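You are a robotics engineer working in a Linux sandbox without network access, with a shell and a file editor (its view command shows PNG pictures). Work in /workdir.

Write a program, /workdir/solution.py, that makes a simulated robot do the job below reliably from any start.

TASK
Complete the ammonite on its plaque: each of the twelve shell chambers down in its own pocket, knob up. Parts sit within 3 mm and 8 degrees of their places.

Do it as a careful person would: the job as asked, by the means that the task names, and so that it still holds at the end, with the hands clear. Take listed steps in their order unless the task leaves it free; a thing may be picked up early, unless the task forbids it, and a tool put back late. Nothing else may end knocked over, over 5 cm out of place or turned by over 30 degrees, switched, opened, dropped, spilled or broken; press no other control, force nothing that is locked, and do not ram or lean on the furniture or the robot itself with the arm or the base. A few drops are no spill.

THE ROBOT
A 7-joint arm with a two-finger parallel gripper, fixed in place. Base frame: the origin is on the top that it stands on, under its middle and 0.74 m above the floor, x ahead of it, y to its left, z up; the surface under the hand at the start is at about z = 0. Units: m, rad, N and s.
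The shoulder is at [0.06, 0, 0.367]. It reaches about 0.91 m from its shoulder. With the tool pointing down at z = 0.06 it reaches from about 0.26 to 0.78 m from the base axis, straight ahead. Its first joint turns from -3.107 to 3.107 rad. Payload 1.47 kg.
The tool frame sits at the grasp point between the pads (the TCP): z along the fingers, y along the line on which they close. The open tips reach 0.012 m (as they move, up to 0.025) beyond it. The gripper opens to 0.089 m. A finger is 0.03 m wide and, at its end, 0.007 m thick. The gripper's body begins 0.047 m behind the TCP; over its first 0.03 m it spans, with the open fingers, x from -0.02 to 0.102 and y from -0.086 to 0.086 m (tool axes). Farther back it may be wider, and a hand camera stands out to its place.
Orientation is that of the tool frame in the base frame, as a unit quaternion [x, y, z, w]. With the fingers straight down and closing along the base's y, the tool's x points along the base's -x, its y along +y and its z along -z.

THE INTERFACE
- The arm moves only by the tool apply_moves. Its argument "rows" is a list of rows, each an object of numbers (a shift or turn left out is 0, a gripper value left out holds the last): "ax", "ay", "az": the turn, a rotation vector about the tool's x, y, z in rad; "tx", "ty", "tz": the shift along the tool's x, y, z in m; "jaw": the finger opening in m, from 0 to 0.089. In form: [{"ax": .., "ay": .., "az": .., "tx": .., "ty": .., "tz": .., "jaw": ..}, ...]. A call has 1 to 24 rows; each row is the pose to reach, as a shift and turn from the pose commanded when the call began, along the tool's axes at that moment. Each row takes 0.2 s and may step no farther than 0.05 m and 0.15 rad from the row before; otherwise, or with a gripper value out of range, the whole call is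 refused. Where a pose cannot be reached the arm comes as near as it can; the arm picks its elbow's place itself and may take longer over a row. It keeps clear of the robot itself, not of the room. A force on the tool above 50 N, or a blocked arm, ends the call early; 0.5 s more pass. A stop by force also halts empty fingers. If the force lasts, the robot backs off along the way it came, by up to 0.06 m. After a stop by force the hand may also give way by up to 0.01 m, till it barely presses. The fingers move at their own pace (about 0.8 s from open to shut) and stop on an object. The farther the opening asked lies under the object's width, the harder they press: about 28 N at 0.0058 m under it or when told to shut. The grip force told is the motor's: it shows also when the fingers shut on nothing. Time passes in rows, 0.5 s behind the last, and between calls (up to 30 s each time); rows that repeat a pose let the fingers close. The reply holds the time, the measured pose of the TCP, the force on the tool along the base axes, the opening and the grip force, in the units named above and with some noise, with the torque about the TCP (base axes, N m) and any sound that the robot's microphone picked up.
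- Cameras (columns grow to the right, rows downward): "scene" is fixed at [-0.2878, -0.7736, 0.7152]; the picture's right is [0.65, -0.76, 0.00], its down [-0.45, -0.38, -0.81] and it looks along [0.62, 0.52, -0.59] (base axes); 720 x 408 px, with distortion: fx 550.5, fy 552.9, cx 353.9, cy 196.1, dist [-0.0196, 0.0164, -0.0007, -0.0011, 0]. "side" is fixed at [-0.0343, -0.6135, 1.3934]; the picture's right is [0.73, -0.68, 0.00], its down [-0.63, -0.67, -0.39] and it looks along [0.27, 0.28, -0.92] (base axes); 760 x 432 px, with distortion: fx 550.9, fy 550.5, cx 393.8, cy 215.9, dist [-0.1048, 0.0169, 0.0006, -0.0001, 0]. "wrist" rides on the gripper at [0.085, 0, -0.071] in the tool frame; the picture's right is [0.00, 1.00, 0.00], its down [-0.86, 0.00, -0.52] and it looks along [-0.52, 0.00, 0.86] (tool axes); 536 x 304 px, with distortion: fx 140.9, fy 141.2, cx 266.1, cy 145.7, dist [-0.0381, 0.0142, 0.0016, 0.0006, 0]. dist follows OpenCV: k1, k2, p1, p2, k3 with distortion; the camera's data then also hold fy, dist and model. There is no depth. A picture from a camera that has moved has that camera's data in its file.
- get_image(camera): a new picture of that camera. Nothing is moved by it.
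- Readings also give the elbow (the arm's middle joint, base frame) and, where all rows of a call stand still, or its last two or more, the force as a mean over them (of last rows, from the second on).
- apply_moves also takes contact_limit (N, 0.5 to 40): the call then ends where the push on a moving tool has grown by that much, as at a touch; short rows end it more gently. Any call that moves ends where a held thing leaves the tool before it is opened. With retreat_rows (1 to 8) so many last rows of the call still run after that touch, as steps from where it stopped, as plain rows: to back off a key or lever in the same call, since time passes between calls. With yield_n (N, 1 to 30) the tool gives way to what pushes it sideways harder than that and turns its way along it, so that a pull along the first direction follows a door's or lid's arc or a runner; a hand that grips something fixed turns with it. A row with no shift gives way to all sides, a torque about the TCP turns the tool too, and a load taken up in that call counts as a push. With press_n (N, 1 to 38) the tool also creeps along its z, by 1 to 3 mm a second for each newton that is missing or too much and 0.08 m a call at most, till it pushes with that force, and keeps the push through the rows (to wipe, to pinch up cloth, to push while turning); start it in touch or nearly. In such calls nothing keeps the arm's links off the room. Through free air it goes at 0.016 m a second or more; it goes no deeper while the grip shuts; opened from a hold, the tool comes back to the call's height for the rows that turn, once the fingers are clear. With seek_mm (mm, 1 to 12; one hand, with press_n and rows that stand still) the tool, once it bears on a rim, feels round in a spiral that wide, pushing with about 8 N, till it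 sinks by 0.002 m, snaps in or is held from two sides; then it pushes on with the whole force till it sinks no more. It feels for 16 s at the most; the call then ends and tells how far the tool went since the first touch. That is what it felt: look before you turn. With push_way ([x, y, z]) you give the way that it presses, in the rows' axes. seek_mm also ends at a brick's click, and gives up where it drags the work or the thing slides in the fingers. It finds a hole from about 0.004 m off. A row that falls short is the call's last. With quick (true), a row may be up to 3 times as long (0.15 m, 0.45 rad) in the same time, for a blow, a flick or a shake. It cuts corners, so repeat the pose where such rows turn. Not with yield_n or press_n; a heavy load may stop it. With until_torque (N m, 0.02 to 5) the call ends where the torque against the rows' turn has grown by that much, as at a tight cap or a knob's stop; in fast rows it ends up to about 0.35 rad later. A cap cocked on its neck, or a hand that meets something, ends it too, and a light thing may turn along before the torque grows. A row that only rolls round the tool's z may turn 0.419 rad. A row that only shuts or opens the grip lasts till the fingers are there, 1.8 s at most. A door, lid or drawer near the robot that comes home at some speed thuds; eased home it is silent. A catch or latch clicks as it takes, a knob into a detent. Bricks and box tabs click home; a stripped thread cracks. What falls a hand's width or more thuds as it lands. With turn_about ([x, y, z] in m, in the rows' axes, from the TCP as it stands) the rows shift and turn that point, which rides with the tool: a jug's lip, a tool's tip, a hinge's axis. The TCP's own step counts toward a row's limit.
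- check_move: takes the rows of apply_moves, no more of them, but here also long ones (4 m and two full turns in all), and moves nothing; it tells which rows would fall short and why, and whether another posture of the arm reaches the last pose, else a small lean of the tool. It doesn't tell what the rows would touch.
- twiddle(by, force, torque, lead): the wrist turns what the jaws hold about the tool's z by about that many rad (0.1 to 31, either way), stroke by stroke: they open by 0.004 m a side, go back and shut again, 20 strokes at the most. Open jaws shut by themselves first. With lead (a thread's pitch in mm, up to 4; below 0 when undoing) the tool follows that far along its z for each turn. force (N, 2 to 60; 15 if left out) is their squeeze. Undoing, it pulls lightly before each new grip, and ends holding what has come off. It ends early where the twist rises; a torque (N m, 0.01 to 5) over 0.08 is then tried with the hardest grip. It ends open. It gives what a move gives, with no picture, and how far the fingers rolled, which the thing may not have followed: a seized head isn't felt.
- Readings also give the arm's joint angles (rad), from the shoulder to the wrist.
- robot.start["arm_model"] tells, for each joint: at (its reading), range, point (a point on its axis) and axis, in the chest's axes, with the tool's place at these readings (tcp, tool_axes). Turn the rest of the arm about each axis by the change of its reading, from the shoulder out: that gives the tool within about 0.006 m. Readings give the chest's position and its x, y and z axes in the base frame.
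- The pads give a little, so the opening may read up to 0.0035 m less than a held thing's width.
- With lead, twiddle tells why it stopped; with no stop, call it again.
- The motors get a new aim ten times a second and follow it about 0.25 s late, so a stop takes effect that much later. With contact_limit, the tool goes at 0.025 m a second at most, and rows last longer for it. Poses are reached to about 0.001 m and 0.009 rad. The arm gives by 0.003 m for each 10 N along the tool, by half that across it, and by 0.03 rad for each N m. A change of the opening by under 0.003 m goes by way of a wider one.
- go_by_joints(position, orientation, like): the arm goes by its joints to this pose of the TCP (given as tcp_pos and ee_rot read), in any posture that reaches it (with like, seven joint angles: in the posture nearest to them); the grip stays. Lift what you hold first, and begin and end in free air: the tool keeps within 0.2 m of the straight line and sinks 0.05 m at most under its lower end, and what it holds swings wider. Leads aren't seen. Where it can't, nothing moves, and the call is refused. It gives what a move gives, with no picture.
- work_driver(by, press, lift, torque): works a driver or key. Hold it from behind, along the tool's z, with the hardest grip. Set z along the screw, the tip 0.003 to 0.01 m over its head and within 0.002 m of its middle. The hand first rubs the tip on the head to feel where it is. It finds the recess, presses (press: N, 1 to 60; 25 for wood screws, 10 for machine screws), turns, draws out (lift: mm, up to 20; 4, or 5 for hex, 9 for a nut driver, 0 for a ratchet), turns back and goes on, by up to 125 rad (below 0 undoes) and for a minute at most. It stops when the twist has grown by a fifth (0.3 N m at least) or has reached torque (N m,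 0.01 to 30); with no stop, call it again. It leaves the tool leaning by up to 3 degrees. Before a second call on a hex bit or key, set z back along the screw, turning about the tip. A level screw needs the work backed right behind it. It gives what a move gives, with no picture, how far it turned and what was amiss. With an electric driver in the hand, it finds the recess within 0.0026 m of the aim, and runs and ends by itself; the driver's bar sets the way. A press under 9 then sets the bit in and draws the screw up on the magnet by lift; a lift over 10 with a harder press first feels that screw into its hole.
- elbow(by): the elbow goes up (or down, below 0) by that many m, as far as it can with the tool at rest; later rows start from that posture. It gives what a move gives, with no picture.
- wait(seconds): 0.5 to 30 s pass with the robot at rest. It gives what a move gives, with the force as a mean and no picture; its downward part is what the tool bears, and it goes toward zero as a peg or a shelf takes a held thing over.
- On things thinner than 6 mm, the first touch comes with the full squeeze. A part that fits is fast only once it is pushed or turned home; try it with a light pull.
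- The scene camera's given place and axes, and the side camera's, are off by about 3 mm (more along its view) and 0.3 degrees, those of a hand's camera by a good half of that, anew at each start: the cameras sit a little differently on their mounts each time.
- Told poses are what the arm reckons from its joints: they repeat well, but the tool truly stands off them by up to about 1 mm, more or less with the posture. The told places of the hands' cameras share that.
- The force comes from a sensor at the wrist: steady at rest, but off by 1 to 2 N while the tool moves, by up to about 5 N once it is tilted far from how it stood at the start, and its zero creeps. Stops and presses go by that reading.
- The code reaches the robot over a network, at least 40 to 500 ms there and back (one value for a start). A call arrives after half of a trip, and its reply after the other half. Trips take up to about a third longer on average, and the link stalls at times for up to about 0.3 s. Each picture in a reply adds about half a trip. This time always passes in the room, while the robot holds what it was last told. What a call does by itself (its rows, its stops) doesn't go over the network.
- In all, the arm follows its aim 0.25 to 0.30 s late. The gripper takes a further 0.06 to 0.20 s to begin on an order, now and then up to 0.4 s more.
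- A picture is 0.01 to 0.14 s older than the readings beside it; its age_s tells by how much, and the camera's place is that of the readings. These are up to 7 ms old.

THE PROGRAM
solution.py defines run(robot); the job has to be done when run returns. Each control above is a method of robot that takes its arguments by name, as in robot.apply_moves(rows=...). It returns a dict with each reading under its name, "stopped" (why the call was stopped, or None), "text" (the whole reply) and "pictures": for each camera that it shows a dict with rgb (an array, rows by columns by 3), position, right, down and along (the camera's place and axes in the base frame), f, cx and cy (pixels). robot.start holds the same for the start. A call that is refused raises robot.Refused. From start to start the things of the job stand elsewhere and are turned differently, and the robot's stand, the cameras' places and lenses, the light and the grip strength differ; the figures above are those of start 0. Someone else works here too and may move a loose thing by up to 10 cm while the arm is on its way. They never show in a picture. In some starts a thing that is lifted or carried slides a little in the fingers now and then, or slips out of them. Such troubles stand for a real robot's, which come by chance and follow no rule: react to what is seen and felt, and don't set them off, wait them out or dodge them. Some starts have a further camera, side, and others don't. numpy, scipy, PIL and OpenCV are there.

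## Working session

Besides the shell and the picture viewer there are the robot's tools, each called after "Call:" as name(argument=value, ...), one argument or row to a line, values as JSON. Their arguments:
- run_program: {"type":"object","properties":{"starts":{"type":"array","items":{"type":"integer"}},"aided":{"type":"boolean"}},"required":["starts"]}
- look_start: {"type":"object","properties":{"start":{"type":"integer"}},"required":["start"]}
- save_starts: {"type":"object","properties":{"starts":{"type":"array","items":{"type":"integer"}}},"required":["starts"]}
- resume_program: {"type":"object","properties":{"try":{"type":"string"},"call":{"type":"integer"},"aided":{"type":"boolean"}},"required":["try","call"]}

Start 0 reads:
clock: 0.0
tcp_pos: [0.4585, -0.2018, 0.31]
ee_rot: [0.0, 1.0, 0.0, 0.0]
wrist_force: [0.0, 0.0, 0.0]
torque: [0.0, 0.0, 0.0]
gripper_width: 0.0887
grip_force: 0.1
joint angles: [-0.536, -0.058, 0.066, 2.155, 0.005, 1.044, 2.669]
elbow: [0.0919, -0.0151, 0.663]
chest position: [-0.0001, -0.0001, 0.3669]
chest axes: [[1.0, 0.0004, 0.0], [-0.0004, 1.0, 0.0], [0.0, 0.0, 1.0]]
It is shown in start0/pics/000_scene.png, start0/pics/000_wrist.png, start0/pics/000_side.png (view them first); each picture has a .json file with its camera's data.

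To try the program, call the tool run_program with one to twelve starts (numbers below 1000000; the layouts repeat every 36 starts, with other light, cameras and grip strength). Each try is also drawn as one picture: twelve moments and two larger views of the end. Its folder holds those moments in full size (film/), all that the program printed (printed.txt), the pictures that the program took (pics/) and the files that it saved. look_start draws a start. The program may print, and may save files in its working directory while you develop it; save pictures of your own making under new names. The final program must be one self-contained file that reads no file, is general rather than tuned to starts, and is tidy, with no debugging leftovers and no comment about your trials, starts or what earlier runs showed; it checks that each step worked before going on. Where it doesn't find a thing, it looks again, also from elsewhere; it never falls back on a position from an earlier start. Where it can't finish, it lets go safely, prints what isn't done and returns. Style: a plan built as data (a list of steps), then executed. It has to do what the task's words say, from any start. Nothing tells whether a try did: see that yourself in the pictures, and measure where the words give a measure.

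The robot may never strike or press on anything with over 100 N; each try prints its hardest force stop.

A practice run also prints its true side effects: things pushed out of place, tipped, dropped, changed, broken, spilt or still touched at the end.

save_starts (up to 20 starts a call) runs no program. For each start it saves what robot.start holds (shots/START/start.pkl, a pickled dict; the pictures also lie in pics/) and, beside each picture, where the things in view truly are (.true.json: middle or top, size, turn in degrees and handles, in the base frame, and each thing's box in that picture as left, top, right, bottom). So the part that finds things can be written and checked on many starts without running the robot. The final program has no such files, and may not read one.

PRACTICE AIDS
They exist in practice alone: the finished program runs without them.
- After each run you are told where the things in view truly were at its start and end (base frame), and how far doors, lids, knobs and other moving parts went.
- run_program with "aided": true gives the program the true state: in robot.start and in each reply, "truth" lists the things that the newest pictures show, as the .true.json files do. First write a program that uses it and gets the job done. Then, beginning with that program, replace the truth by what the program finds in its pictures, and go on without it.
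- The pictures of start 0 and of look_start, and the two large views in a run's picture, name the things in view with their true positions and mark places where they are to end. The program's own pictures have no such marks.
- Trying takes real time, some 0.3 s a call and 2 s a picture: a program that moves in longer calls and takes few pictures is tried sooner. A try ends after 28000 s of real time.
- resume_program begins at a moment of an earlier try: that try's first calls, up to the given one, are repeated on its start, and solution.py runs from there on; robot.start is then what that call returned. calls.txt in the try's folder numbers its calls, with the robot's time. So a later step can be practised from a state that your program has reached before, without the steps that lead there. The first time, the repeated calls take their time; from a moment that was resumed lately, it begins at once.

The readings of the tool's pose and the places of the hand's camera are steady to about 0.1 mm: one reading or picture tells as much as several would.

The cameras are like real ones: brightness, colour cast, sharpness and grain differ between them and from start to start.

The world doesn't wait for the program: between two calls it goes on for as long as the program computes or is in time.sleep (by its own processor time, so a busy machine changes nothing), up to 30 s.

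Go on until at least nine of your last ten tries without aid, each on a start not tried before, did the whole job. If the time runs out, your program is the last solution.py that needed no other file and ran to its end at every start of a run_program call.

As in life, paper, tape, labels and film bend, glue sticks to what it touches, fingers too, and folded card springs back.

```bash
cd /workdir; ls -laR . | head -50; cat start0/pics/*.json; nproc; free -g; python3 -V; pip list 2>/dev/null | head -80
```

```text
.:
total 16
drwxr-xr-x  4 agent agent 4096 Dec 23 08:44 .
drwxr-xr-x 22 root  root  4096 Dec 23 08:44 ..
drwxr-xr-x  2 agent agent 4096 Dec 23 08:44 pics
drwxr-xr-x  3 agent agent 4096 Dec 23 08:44 start0

./pics:
total 8
drwxr-xr-x 2 agent agent 4096 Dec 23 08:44 .
drwxr-xr-x 4 agent agent 4096 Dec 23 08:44 ..

./start0:
total 12
drwxr-xr-x 3 agent agent 4096 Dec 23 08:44 .
drwxr-xr-x 4 agent agent 4096 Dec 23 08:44 ..
drwxr-xr-x 2 agent agent 4096 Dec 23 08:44 pics

./start0/pics:
total 1100
drwxr-xr-x 2 agent agent   4096 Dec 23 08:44 .
drwxr-xr-x 3 agent agent   4096 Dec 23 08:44 ..
-rw-r--r-- 1 agent agent    279 Jan  1  1970 000_scene.json
-rw-r--r-- 1 agent agent 385301 Jan  1  1970 000_scene.png
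-rw-r--r-- 1 agent agent    279 Jan  1  1970 000_side.json
-rw-r--r-- 1 agent agent 461722 Jan  1  1970 000_side.png
-rw-r--r-- 1 agent agent    273 Jan  1  1970 000_wrist.json
-rw-r--r-- 1 agent agent 250257 Jan  1  1970 000_wrist.png
{"position": [-0.2878, -0.7736, 0.7152], "right": [0.6459, -0.7634, 0.0], "down": [-0.4489, -0.3798, -0.8089], "along": [0.6175, 0.5224, -0.588], "f": 550.5, "cx": 353.9, "cy": 196.1, "fy": 552.9, "dist": [-0.0196, 0.0164, -0.0007, -0.0011, 0], "model": "radial", "age_s": 0.105}{"position": [-0.0343, -0.6135, 1.3934], "right": [0.7312, -0.6821, 0.0], "down": [-0.6284, -0.6736, -0.3891], "along": [0.2654, 0.2845, -0.9212], "f": 550.9, "cx": 393.8, "cy": 215.9, "fy": 550.5, "dist": [-0.1048, 0.0169, 0.0006, -0.0001, 0], "model": "radial", "age_s": 0.086}{"position": [0.3729, -0.2007, 0.3809], "right": [-0.0003, 1.0, -0.0002], "down": [0.8558, 0.0005, 0.5173], "along": [0.5173, -0.0, -0.8558], "f": 140.9, "cx": 266.1, "cy": 145.7, "fy": 141.2, "dist": [-0.0381, 0.0142, 0.0016, 0.0006, 0], "model": "radial", "age_s": 0.044}2
               total        used        free      shared  buff/cache   available
Mem:               3           0           3           0           0           3
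Swap:              0           0           0
Python 3.13.15
```

View /workdir/start0/pics/000_scene.png

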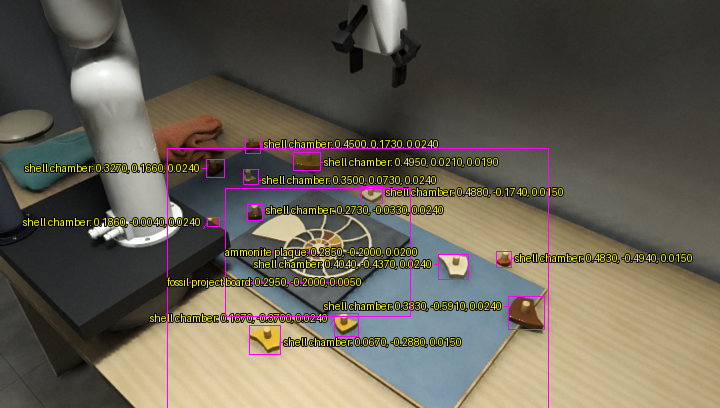

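View /workdir/start0/pics/000_wrist.png

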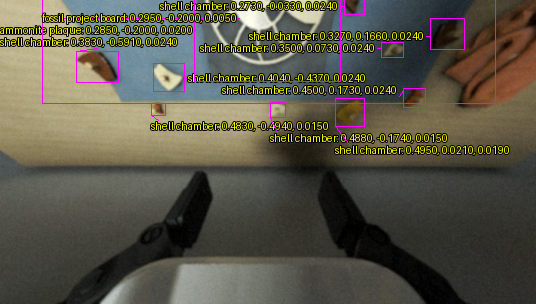

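View /workdir/start0/pics/000_side.png

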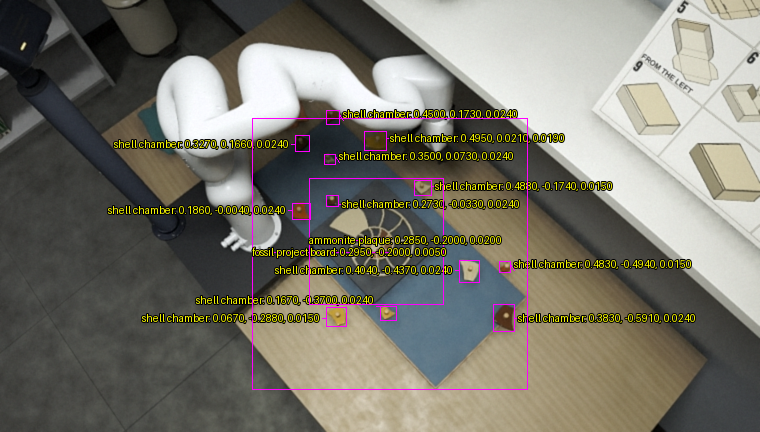

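Call:
save_starts(
  starts=[0,1,2,3,4,5,6,7,8,9,10,11,12,13,14,15,16,17,18,19],
)

```text
shots/0: start.pkl, pics/000_scene.true.json, pics/000_wrist.true.json, pics/000_side.true.json
shots/1: start.pkl, pics/000_scene.true.json, pics/000_wrist.true.json, pics/000_side.true.json
shots/2: start.pkl, pics/000_scene.true.json, pics/000_wrist.true.json, pics/000_side.true.json
shots/3: start.pkl, pics/000_scene.true.json, pics/000_wrist.true.json, pics/000_side.true.json
shots/4: start.pkl, pics/000_scene.true.json, pics/000_wrist.true.json, pics/000_side.true.json
shots/5: start.pkl, pics/000_scene.true.json, pics/000_wrist.true.json, pics/000_side.true.json
shots/6: start.pkl, pics/000_scene.true.json, pics/000_wrist.true.json, pics/000_side.true.json
shots/7: start.pkl, pics/000_scene.true.json, pics/000_wrist.true.json, pics/000_side.true.json
shots/8: start.pkl, pics/000_scene.true.json, pics/000_wrist.true.json, pics/000_side.true.json
shots/9: start.pkl, pics/000_scene.true.json, pics/000_wrist.true.json, pics/000_side.true.json
shots/10: start.pkl, pics/000_scene.true.json, pics/000_wrist.true.json, pics/000_side.true.json
shots/11: start.pkl, pics/000_scene.true.json, pics/000_wrist.true.json, pics/000_side.true.json
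shots/12: start.pkl, pics/000_scene.true.json, pics/000_wrist.true.json, pics/000_side.true.json
shots/13: start.pkl, pics/000_scene.true.json, pics/000_wrist.true.json, pics/000_side.true.json
shots/14: start.pkl, pics/000_scene.true.json, pics/000_wrist.true.json, pics/000_side.true.json
shots/15: start.pkl, pics/000_scene.true.json, pics/000_wrist.true.json, pics/000_side.true.json
shots/16: start.pkl, pics/000_scene.true.json, pics/000_wrist.true.json, pics/000_side.true.json
shots/17: start.pkl, pics/000_scene.true.json, pics/000_wrist.true.json, pics/000_side.true.json
shots/18: start.pkl, pics/000_scene.true.json, pics/000_wrist.true.json, pics/000_side.true.json
shots/19: start.pkl, pics/000_scene.true.json, pics/000_wrist.true.json, pics/000_side.true.json
```

```bash
cd /workdir; ls -R shots | head -40; ls pics | head; python3 -c "
import numpy, scipy, cv2, PIL; print(numpy.__version__, scipy.__version__, cv2.__version__, PIL.__version__)
import pkgutil; print([m.name for m in pkgutil.iter_modules() if 'site-packages' in str(m.module_finder)])"
```

```text
shots:
0
1
10
11
12
13
14
15
16
17
18
19
2
3
4
5
6
7
8
9

shots/0:
pics
start.pkl

shots/0/pics:
000_scene.json
000_scene.png
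000_scene.true.json
000_side.json
000_side.png
000_side.true.json
000_wrist.json
000_wrist.png
000_wrist.true.json

shots/1:
pics
start.pkl
2.3.5 1.16.1 4.12.0 12.3.0
['OpenGL', 'PIL', 'absl', 'etils', 'fsspec', 'glfw', 'importlib_resources', 'mujoco', 'numpy', 'scipy', 'typing_extensions', 'zipp']
```

```bash
cd /workdir; cat shots/0/pics/000_scene.true.json; echo; python3 -c "
import pickle
s=pickle.load(open('shots/0/start.pkl','rb'))
for k,v in s.items():
    if k=='pictures':
        for c,p in v.items(): print(c,{a:(b if a!='rgb' else b.shape) for a,b in p.items()})
    else: print(k,v)
"
```

```text
{"time_s": 0.0, "things": [{"name": "shell chamber", "centre": [0.483, -0.494, 0.015], "size": [0.031, 0.027, 0.029], "yaw": -161.0, "tilt": 0, "foot_top_z": [0.0, 0.029], "box": [496, 251, 511, 267]}, {"name": "shell chamber", "centre": [0.35, 0.073, 0.024], "size": [0.03, 0.026, 0.029], "yaw": 78.0, "tilt": 0, "foot_top_z": [0.009, 0.038], "box": [243, 169, 258, 184]}, {"name": "shell chamber", "centre": [0.273, -0.033, 0.024], "size": [0.032, 0.033, 0.029], "yaw": 129.0, "tilt": 0, "foot_top_z": [0.009, 0.038], "box": [247, 204, 262, 220]}, {"name": "shell chamber", "centre": [0.167, -0.37, 0.024], "size": [0.033, 0.04, 0.029], "yaw": 23.0, "tilt": 0, "foot_top_z": [0.009, 0.038], "box": [334, 313, 358, 336]}, {"name": "shell chamber", "centre": [0.45, 0.173, 0.024], "size": [0.035, 0.036, 0.029], "yaw": -122.0, "tilt": 0, "foot_top_z": [0.009, 0.038], "box": [245, 137, 260, 153]}, {"name": "shell chamber", "centre": [0.488, -0.174, 0.015], "size": [0.046, 0.042, 0.029], "yaw": -34.0, "tilt": 0, "foot_top_z": [0.0, 0.029], "box": [361, 186, 382, 203]}, {"name": "shell chamber", "centre": [0.327, 0.166, 0.024], "size": [0.05, 0.039, 0.029], "yaw": 47.0, "tilt": 0,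 "foot_top_z": [0.009, 0.038], "box": [206, 159, 224, 177]}, {"name": "shell chamber", "centre": [0.067, -0.288, 0.015], "size": [0.046, 0.048, 0.029], "yaw": 59.0, "tilt": 0, "foot_top_z": [0.0, 0.029], "box": [249, 325, 280, 354]}, {"name": "shell chamber", "centre": [0.186, -0.004, 0.024], "size": [0.053, 0.061, 0.029], "yaw": -175.0, "tilt": 0, "foot_top_z": [0.009, 0.038], "box": [207, 217, 219, 226]}, {"name": "shell chamber", "centre": [0.404, -0.437, 0.024], "size": [0.05, 0.06, 0.029], "yaw": -38.0, "tilt": 0, "foot_top_z": [0.009, 0.038], "box": [438, 254, 468, 279]}, {"name": "shell chamber", "centre": [0.383, -0.591, 0.024], "size": [0.063, 0.06, 0.029], "yaw": 93.0, "tilt": 0, "foot_top_z": [0.009, 0.038], "box": [508, 296, 544, 329]}, {"name": "shell chamber", "centre": [0.495, 0.021, 0.019], "size": [0.078, 0.066, 0.029], "yaw": -172.0, "tilt": 11, "foot_top_z": [-0.004, 0.043], "box": [293, 152, 320, 170]}, {"name": "ammonite plaque", "centre": [0.285, -0.2, 0.02], "size": [0.26, 0.25, 0.022], "yaw": -90.0, "tilt": 0, "foot_top_z": [0.009, 0.031], "box": [225, 188, 410, 316]}, {"name": "fossil project board", "centre": [0.295, -0.2, 0.005], "size": [0.78, 0.34, 0.009], "yaw": -90.0, "tilt": 0, "foot_top_z": [0.0, 0.009], "box": [167, 148, 548, 411]}]}
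stopped None
text clock: 0.0
tcp_pos: [0.4585, -0.2018, 0.31]
ee_rot: [0.0, 1.0, 0.0, 0.0]
wrist_force: [0.0, 0.0, 0.0]
torque: [0.0, 0.0, 0.0]
gripper_width: 0.0887
grip_force: 0.1
joint angles: [-0.536, -0.058, 0.066, 2.155, 0.005, 1.044, 2.669]
elbow: [0.0919, -0.0151, 0.663]
chest position: [-0.0001, -0.0001, 0.3669]
chest axes: [[1.0, 0.0004, 0.0], [-0.0004, 1.0, 0.0], [0.0, 0.0, 1.0]]
clock 0.0
tcp_pos [0.4585, -0.2018, 0.31]
ee_rot [0.0, 1.0, 0.0, 0.0]
wrist_force [0.0, 0.0, 0.0]
torque [0.0, 0.0, 0.0]
gripper_width 0.0887
grip_force 0.1
joint angles [-0.536, -0.058, 0.066, 2.155, 0.005, 1.044, 2.669]
elbow [0.0919, -0.0151, 0.663]
chest position [-0.0001, -0.0001, 0.3669]
chest axes [[1.0, 0.0004, 0.0], [-0.0004, 1.0, 0.0], [0.0, 0.0, 1.0]]
scene {'position': array([-0.2878, -0.7736,  0.7152]), 'right': array([ 0.6459, -0.7634,  0.    ]), 'down': array([-0.4489, -0.3798, -0.8089]), 'along': array([ 0.6175,  0.5224, -0.588 ]), 'f': 550.5, 'cx': 353.9, 'cy': 196.1, 'fy': 552.9, 'dist': array([-0.0196,  0.0164, -0.0007, -0.0011,  0.    ]), 'model': 'radial', 'age_s': 0.105, 'rgb': (408, 720, 3)}
wrist {'position': array([ 0.3729, -0.2007,  0.3809]), 'right': array([-3.e-04,  1.e+00, -2.e-04]), 'down': array([8.558e-01, 5.000e-04, 5.173e-01]), 'along': array([ 0.5173, -0.    , -0.8558]), 'f': 140.9, 'cx': 266.1, 'cy': 145.7, 'fy': 141.2, 'dist': array([-0.0381,  0.0142,  0.0016,  0.0006,  0.    ]), 'model': 'radial', 'age_s': 0.044, 'rgb': (304, 536, 3)}
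side {'position': array([-0.0343, -0.6135,  1.3934]), 'right': array([ 0.7312, -0.6821,  0.    ]), 'down': array([-0.6284, -0.6736, -0.3891]), 'along': array([ 0.2654,  0.2845, -0.9212]), 'f': 550.9, 'cx': 393.8, 'cy': 215.9, 'fy': 550.5, 'dist': array([-1.048e-01,  1.690e-02,  6.000e-04, -1.000e-04,  0.000e+00]), 'model': 'radial', 'age_s': 0.086, 'rgb': (432, 760, 3)}
arm_model {'at': [-0.53669, -0.05725, 0.06632, 2.15601, 0.00471, 1.04301, 2.66878], 'range': [[-3.05433, 3.05433], [-2.02458, 2.05949], [-3.05433, 3.05433], [-0.05236, 3.15905], [-3.05433, 3.05433], [-1.65806, 3.10669], [-3.05433, 3.05433]], 'point': [[0.06, 0.0, 0.0], [0.06, 0.0, 0.0], [0.0456, 0.0086, 0.2926], [0.0923, -0.0152, 0.2955], [0.3907, -0.1674, 0.1899], [0.3907, -0.1674, 0.1899], [0.4583, -0.2019, 0.0929]], 'axis': [[0.0, 0.0, 1.0], [0.5113, 0.8594, 0.0], [-0.0491, 0.0292, 0.9984], [0.4533, 0.8913, -0.0038], [0.769, -0.3933, -0.5039], [0.4554, 0.8903, 0.0003], [-0.0001, 0.0004, -1.0]], 'slides': [False, False, False, False, False, False, False], 'tcp': [0.4583, -0.2019, -0.0569], 'tool_axes': [[-1.0, 0.0, 0.0001], [0.0, 1.0, 0.0004], [-0.0001, 0.0004, -1.0]]}
```

Call:
save_starts(
  starts=[20,21,22,23,24,25,26,27,28,29,30,31,32,33,34,35],
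)

```text
shots/20: start.pkl, pics/000_scene.true.json, pics/000_wrist.true.json, pics/000_side.true.json
shots/21: start.pkl, pics/000_scene.true.json, pics/000_wrist.true.json, pics/000_side.true.json
shots/22: start.pkl, pics/000_scene.true.json, pics/000_wrist.true.json, pics/000_side.true.json
shots/23: start.pkl, pics/000_scene.true.json, pics/000_wrist.true.json, pics/000_side.true.json
shots/24: start.pkl, pics/000_scene.true.json, pics/000_wrist.true.json, pics/000_side.true.json
shots/25: start.pkl, pics/000_scene.true.json, pics/000_wrist.true.json, pics/000_side.true.json
shots/26: start.pkl, pics/000_scene.true.json, pics/000_wrist.true.json, pics/000_side.true.json
shots/27: start.pkl, pics/000_scene.true.json, pics/000_wrist.true.json, pics/000_side.true.json
shots/28: start.pkl, pics/000_scene.true.json, pics/000_wrist.true.json, pics/000_side.true.json
shots/29: start.pkl, pics/000_scene.true.json, pics/000_wrist.true.json, pics/000_side.true.json
shots/30: start.pkl, pics/000_scene.true.json, pics/000_wrist.true.json, pics/000_side.true.json
shots/31: start.pkl, pics/000_scene.true.json, pics/000_wrist.true.json, pics/000_side.true.json
shots/32: start.pkl, pics/000_scene.true.json, pics/000_wrist.true.json, pics/000_side.true.json
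shots/33: start.pkl, pics/000_scene.true.json, pics/000_wrist.true.json, pics/000_side.true.json
shots/34: start.pkl, pics/000_scene.true.json, pics/000_wrist.true.json, pics/000_side.true.json
shots/35: start.pkl, pics/000_scene.true.json, pics/000_wrist.true.json, pics/000_side.true.json
```

```bash
cd /workdir; mkdir -p dev view; cat > dev/list.py <<'E'
import json,glob,pickle,numpy as np
for s in range(36):
    T={}
    for c in ['scene','side','wrist']:
        try: t=json.load(open(f'shots/{s}/pics/000_{c}.true.json'))['things']
        except: continue
        for x in t: T[(x['name'],tuple(x['centre']))]=x
    st=pickle.load(open(f'shots/{s}/start.pkl','rb'))
    print('---',s,st['tcp_pos'],st['ee_rot'],[k for k in ('scene','side','wrist') if k in st], np.round(st['scene']['position'],2),st['scene']['rgb'].shape,st['wrist']['f'],st['wrist']['rgb'].shape)
    for x in sorted(T.values(),key=lambda x:(x['name'],x['size'][0]*x['size'][1])):
        if s<4 or x['name']!='shell chamber' or x['tilt']: print('  ',x['name'],x['centre'],x['size'],x['yaw'],x['tilt'],x['foot_top_z'])
E
python3 dev/list.py
```

```text
Traceback (most recent call last):
  File "/workdir/dev/list.py", line 9, in <module>
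    print('---',s,st['tcp_pos'],st['ee_rot'],[k for k in ('scene','side','wrist') if k in st], np.round(st['scene']['position'],2),st['scene']['rgb'].shape,st['wrist']['f'],st['wrist']['rgb'].shape)
                                                                                                        ~~^^^^^^^^^
KeyError: 'scene'
```

```bash
cd /workdir; python3 -c "
import cv2,numpy as np
for n,ss in enumerate([range(0,6),range(6,12),range(12,18)]):
    ims=[cv2.resize(cv2.imread(f'shots/{s}/pics/000_scene.png'),(720,408)) for s in ss]
    cv2.imwrite(f'view/scenes{n}.png',np.vstack([np.hstack(ims[i:i+2]) for i in (0,2,4)]))
"
```

```text
(no output)
```

View /workdir/view/scenes0.png

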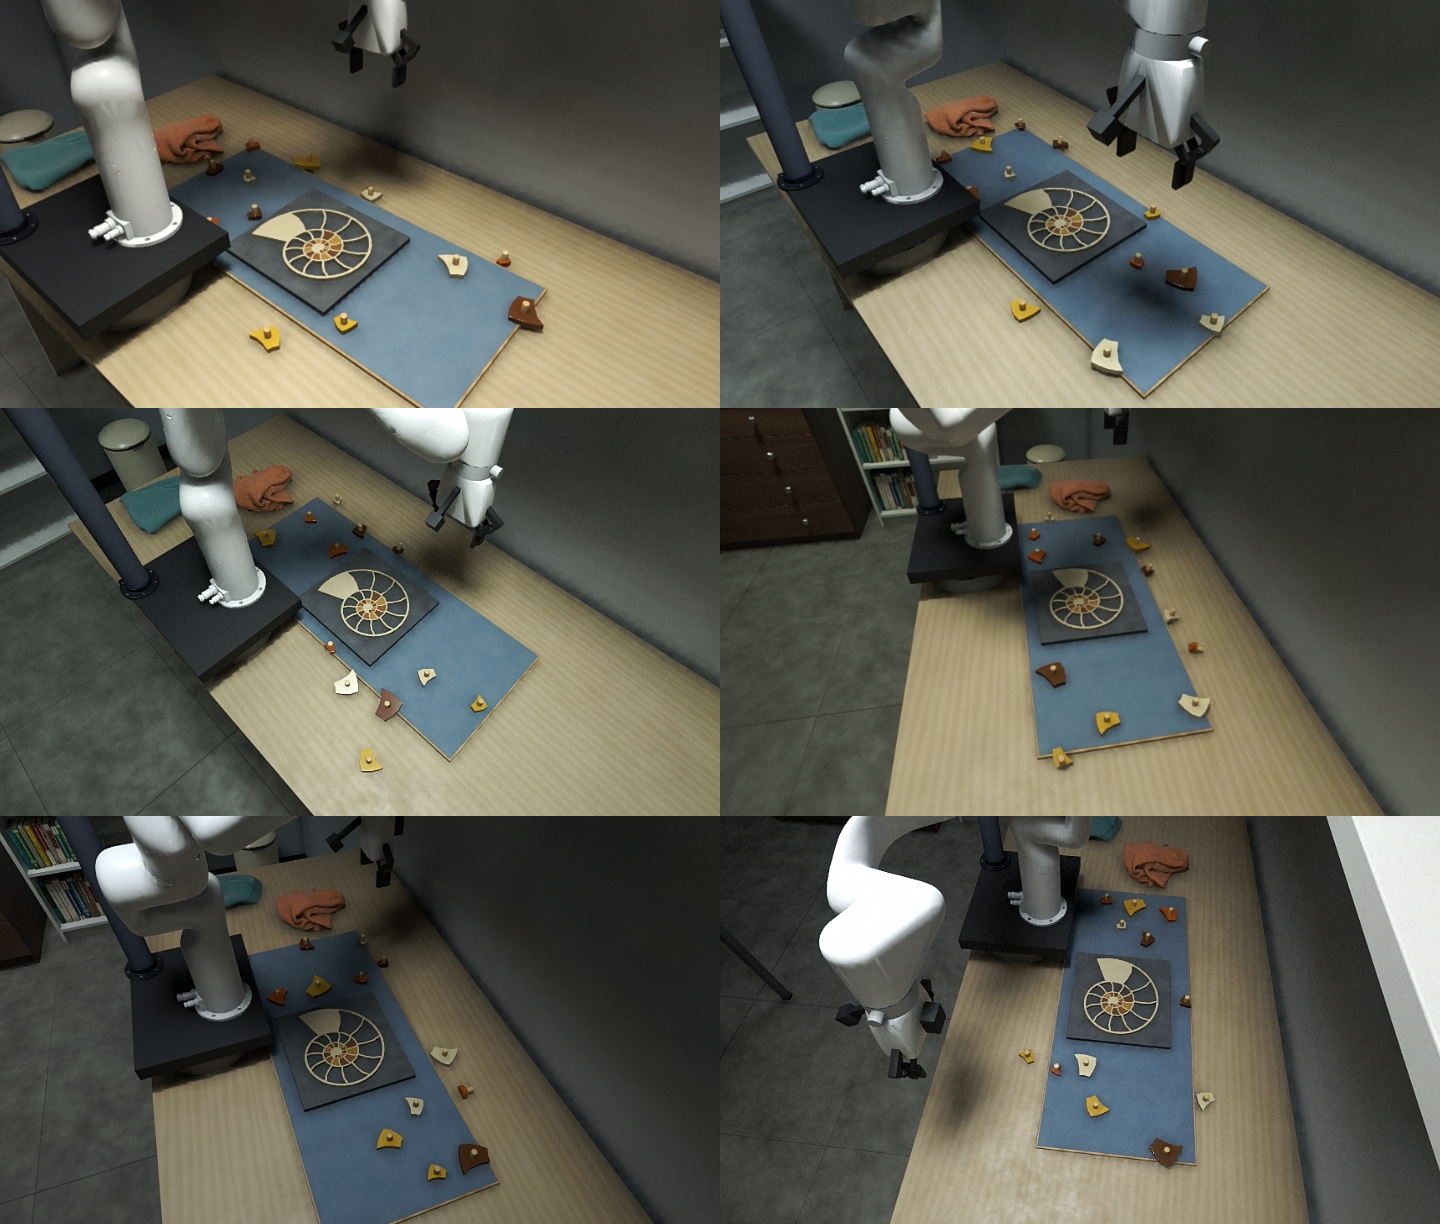

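```bash
cd /workdir; python3 -c "
import pickle
s=pickle.load(open('shots/0/start.pkl','rb'));print(s.keys())
s=pickle.load(open('shots/1/start.pkl','rb'));print(s.keys())
"; sed -i "s/st=pickle.load(open(f'shots\/{s}\/start.pkl','rb'))/st=pickle.load(open(f'shots\/{s}\/start.pkl','rb')); st.update(st['pictures'])/" dev/list.py; python3 dev/list.py
```

```text
dict_keys(['stopped', 'text', 'clock', 'tcp_pos', 'ee_rot', 'wrist_force', 'torque', 'gripper_width', 'grip_force', 'joint angles', 'elbow', 'chest position', 'chest axes', 'pictures', 'arm_model'])
dict_keys(['stopped', 'text', 'clock', 'tcp_pos', 'ee_rot', 'wrist_force', 'torque', 'gripper_width', 'grip_force', 'joint angles', 'elbow', 'chest position', 'chest axes', 'pictures', 'arm_model'])
--- 0 [0.4585, -0.2018, 0.31] [0.0, 1.0, 0.0, 0.0] ['scene', 'side', 'wrist'] [-0.29 -0.77  0.72] (408, 720, 3) 140.9 (304, 536, 3)
   ammonite plaque [0.285, -0.2, 0.02] [0.26, 0.25, 0.022] -90.0 0 [0.009, 0.031]
   fossil project board [0.295, -0.2, 0.005] [0.78, 0.34, 0.009] -90.0 0 [0.0, 0.009]
   shell chamber [0.35, 0.073, 0.024] [0.03, 0.026, 0.029] 78.0 0 [0.009, 0.038]
   shell chamber [0.483, -0.494, 0.015] [0.031, 0.027, 0.029] -161.0 0 [0.0, 0.029]
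   shell chamber [0.273, -0.033, 0.024] [0.032, 0.033, 0.029] 129.0 0 [0.009, 0.038]
   shell chamber [0.45, 0.173, 0.024] [0.035, 0.036, 0.029] -122.0 0 [0.009, 0.038]
   shell chamber [0.167, -0.37, 0.024] [0.033, 0.04, 0.029] 23.0 0 [0.009, 0.038]
   shell chamber [0.488, -0.174, 0.015] [0.046, 0.042, 0.029] -34.0 0 [0.0, 0.029]
   shell chamber [0.327, 0.166, 0.024] [0.05, 0.039, 0.029] 47.0 0 [0.009, 0.038]
   shell chamber [0.067, -0.288, 0.015] [0.046, 0.048, 0.029] 59.0 0 [0.0, 0.029]
   shell chamber [0.404, -0.437, 0.024] [0.05, 0.06, 0.029] -38.0 0 [0.009, 0.038]
   shell chamber [0.186, -0.004, 0.024] [0.053, 0.061, 0.029] -175.0 0 [0.009, 0.038]
   shell chamber [0.383, -0.591, 0.024] [0.063, 0.06, 0.029] 93.0 0 [0.009, 0.038]
   shell chamber [0.495, 0.021, 0.019] [0.078, 0.066, 0.029] -172.0 11 [-0.004, 0.043]
--- 1 [0.2077, -0.4875, 0.3424] [0.0, 1.0, -0.001, 0.0] ['scene', 'side', 'wrist'] [-0.23 -0.84  0.7 ] (408, 720, 3) 140.9 (304, 536, 3)
   ammonite plaque [0.285, -0.2, 0.02] [0.26, 0.25, 0.022] -90.0 0 [0.009, 0.031]
   shell chamber [0.298, 0.009, 0.024] [0.03, 0.026, 0.029] 78.0 0 [0.009, 0.038]
   shell chamber [0.318, -0.393, 0.024] [0.031, 0.027, 0.029] 161.0 0 [0.009, 0.038]
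   shell chamber [0.451, 0.182, 0.024] [0.032, 0.033, 0.029] -150.0 0 [0.009, 0.038]
   shell chamber [0.213, 0.175, 0.024] [0.035, 0.036, 0.029] 91.0 0 [0.009, 0.038]
   shell chamber [0.449, -0.31, 0.024] [0.033, 0.04, 0.029] 114.0 0 [0.009, 0.038]
   shell chamber [0.313, -0.574, 0.024] [0.046, 0.042, 0.029] -6.0 0 [0.009, 0.038]
   shell chamber [0.481, 0.044, 0.02] [0.05, 0.039, 0.029] 172.0 15 [-0.001, 0.041]
   shell chamber [0.091, -0.335, 0.015] [0.046, 0.048, 0.029] -100.0 0 [0.0, 0.029]
   shell chamber [0.129, -0.503, 0.024] [0.05, 0.06, 0.029] 138.0 0 [0.009, 0.038]
   shell chamber [0.186, -0.004, 0.024] [0.053, 0.061, 0.029] -175.0 0 [0.009, 0.038]
   shell chamber [0.357, -0.469, 0.024] [0.063, 0.06, 0.029] -159.0 0 [0.009, 0.038]
   shell chamber [0.32, 0.16, 0.024] [0.078, 0.066, 0.029] 74.0 0 [0.009, 0.038]
--- 2 [0.415, -0.3235, 0.2664] [0.0, 1.0, 0.0, 0.0] ['scene', 'side', 'wrist'] [-0.18 -0.63  0.9 ] (408, 720, 3) 140.9 (304, 536, 3)
   ammonite plaque [0.285, -0.2, 0.02] [0.26, 0.25, 0.022] -90.0 0 [0.009, 0.031]
   fossil project board [0.295, -0.2, 0.005] [0.78, 0.34, 0.009] -90.0 0 [0.0, 0.009]
   shell chamber [0.496, 0.132, 0.015] [0.03, 0.026, 0.029] 18.0 0 [0.0, 0.029]
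   shell chamber [0.13, -0.23, 0.024] [0.031, 0.027, 0.029] -73.0 0 [0.009, 0.038]
   shell chamber [0.474, -0.14, 0.021] [0.032, 0.033, 0.029] -37.0 26 [-0.002, 0.044]
   shell chamber [0.383, 0.126, 0.024] [0.035, 0.036, 0.029] -41.0 0 [0.009, 0.038]
   shell chamber [0.262, -0.559, 0.024] [0.033, 0.04, 0.029] 110.0 0 [0.009, 0.038]
   shell chamber [0.23, -0.438, 0.024] [0.046, 0.042, 0.029] -149.0 0 [0.009, 0.038]
   shell chamber [0.447, -0.01, 0.024] [0.05, 0.039, 0.029] -145.0 0 [0.009, 0.038]
   shell chamber [0.016, -0.474, 0.015] [0.046, 0.048, 0.029] -133.0 0 [0.0, 0.029]
   shell chamber [0.092, -0.326, 0.018] [0.05, 0.06, 0.029] -104.0 10 [-0.003, 0.039]
   shell chamber [0.347, -0.021, 0.024] [0.053, 0.061, 0.029] 97.0 0 [0.009, 0.038]
   shell chamber [0.118, -0.414, 0.022] [0.063, 0.06, 0.029] -99.0 16 [-0.002, 0.046]
   shell chamber [0.243, 0.158, 0.024] [0.078, 0.066, 0.029] -82.0 0 [0.009, 0.038]
--- 3 [0.3902, 0.007, 0.3491] [0.0, 1.0, -0.002, 0.001] ['scene', 'side', 'wrist'] [ 0.14 -0.94  0.72] (408, 720, 3) 140.9 (304, 536, 3)
   ammonite plaque [0.285, -0.2, 0.02] [0.26, 0.25, 0.022] -90.0 0 [0.009, 0.031]
   fossil project board [0.295, -0.2, 0.005] [0.78, 0.34, 0.009] -90.0 0 [0.0, 0.009]
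   shell chamber [0.243, 0.187, 0.024] [0.03, 0.026, 0.029] -20.0 0 [0.009, 0.038]
   shell chamber [0.505, -0.392, 0.008] [0.031, 0.027, 0.029] -94.0 107 [-0.015, 0.032]
   shell chamber [0.481, -0.108, 0.019] [0.032, 0.033, 0.029] 104.0 19 [-0.001, 0.039]
   shell chamber [0.182, 0.105, 0.024] [0.035, 0.036, 0.029] 150.0 0 [0.009, 0.038]
   shell chamber [0.168, -0.603, 0.019] [0.033, 0.04, 0.029] 46.0 29 [-0.007, 0.044]
   shell chamber [0.481, -0.291, 0.02] [0.046, 0.042, 0.029] -126.0 15 [-0.002, 0.042]
   shell chamber [0.374, 0.047, 0.024] [0.05, 0.039, 0.029] 79.0 0 [0.009, 0.038]
   shell chamber [0.267, -0.547, 0.024] [0.046, 0.048, 0.029] 175.0 0 [0.009, 0.038]
   shell chamber [0.441, -0.537, 0.024] [0.05, 0.06, 0.029] -116.0 0 [0.009, 0.038]
   shell chamber [0.186, -0.004, 0.024] [0.053, 0.061, 0.029] -175.0 0 [0.009, 0.038]
   shell chamber [0.171, -0.417, 0.024] [0.063, 0.06, 0.029] -1.0 0 [0.009, 0.038]
   shell chamber [0.482, 0.009, 0.021] [0.078, 0.066, 0.029] 154.0 10 [-0.002, 0.043]
--- 4 [0.4529, 0.0962, 0.2882] [0.0, 1.0, 0.001, 0.0] ['scene', 'side', 'wrist'] [ 0.1  -0.74  0.85] (408, 720, 3) 140.9 (304, 536, 3)Traceback (most recent call last):
  File "/workdir/dev/list.py", line 10, in <module>
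    for x in sorted(T.values(),key=lambda x:(x['name'],x['size'][0]*x['size'][1])):
             ~~~~~~^^^^^^^^^^^^^^^^^^^^^^^^^^^^^^^^^^^^^^^^^^^^^^^^^^^^^^^^^^^^^^^
  File "/workdir/dev/list.py", line 10, in <lambda>
    for x in sorted(T.values(),key=lambda x:(x['name'],x['size'][0]*x['size'][1])):
                                                       ~^^^^^^^^
KeyError: 'size'
```

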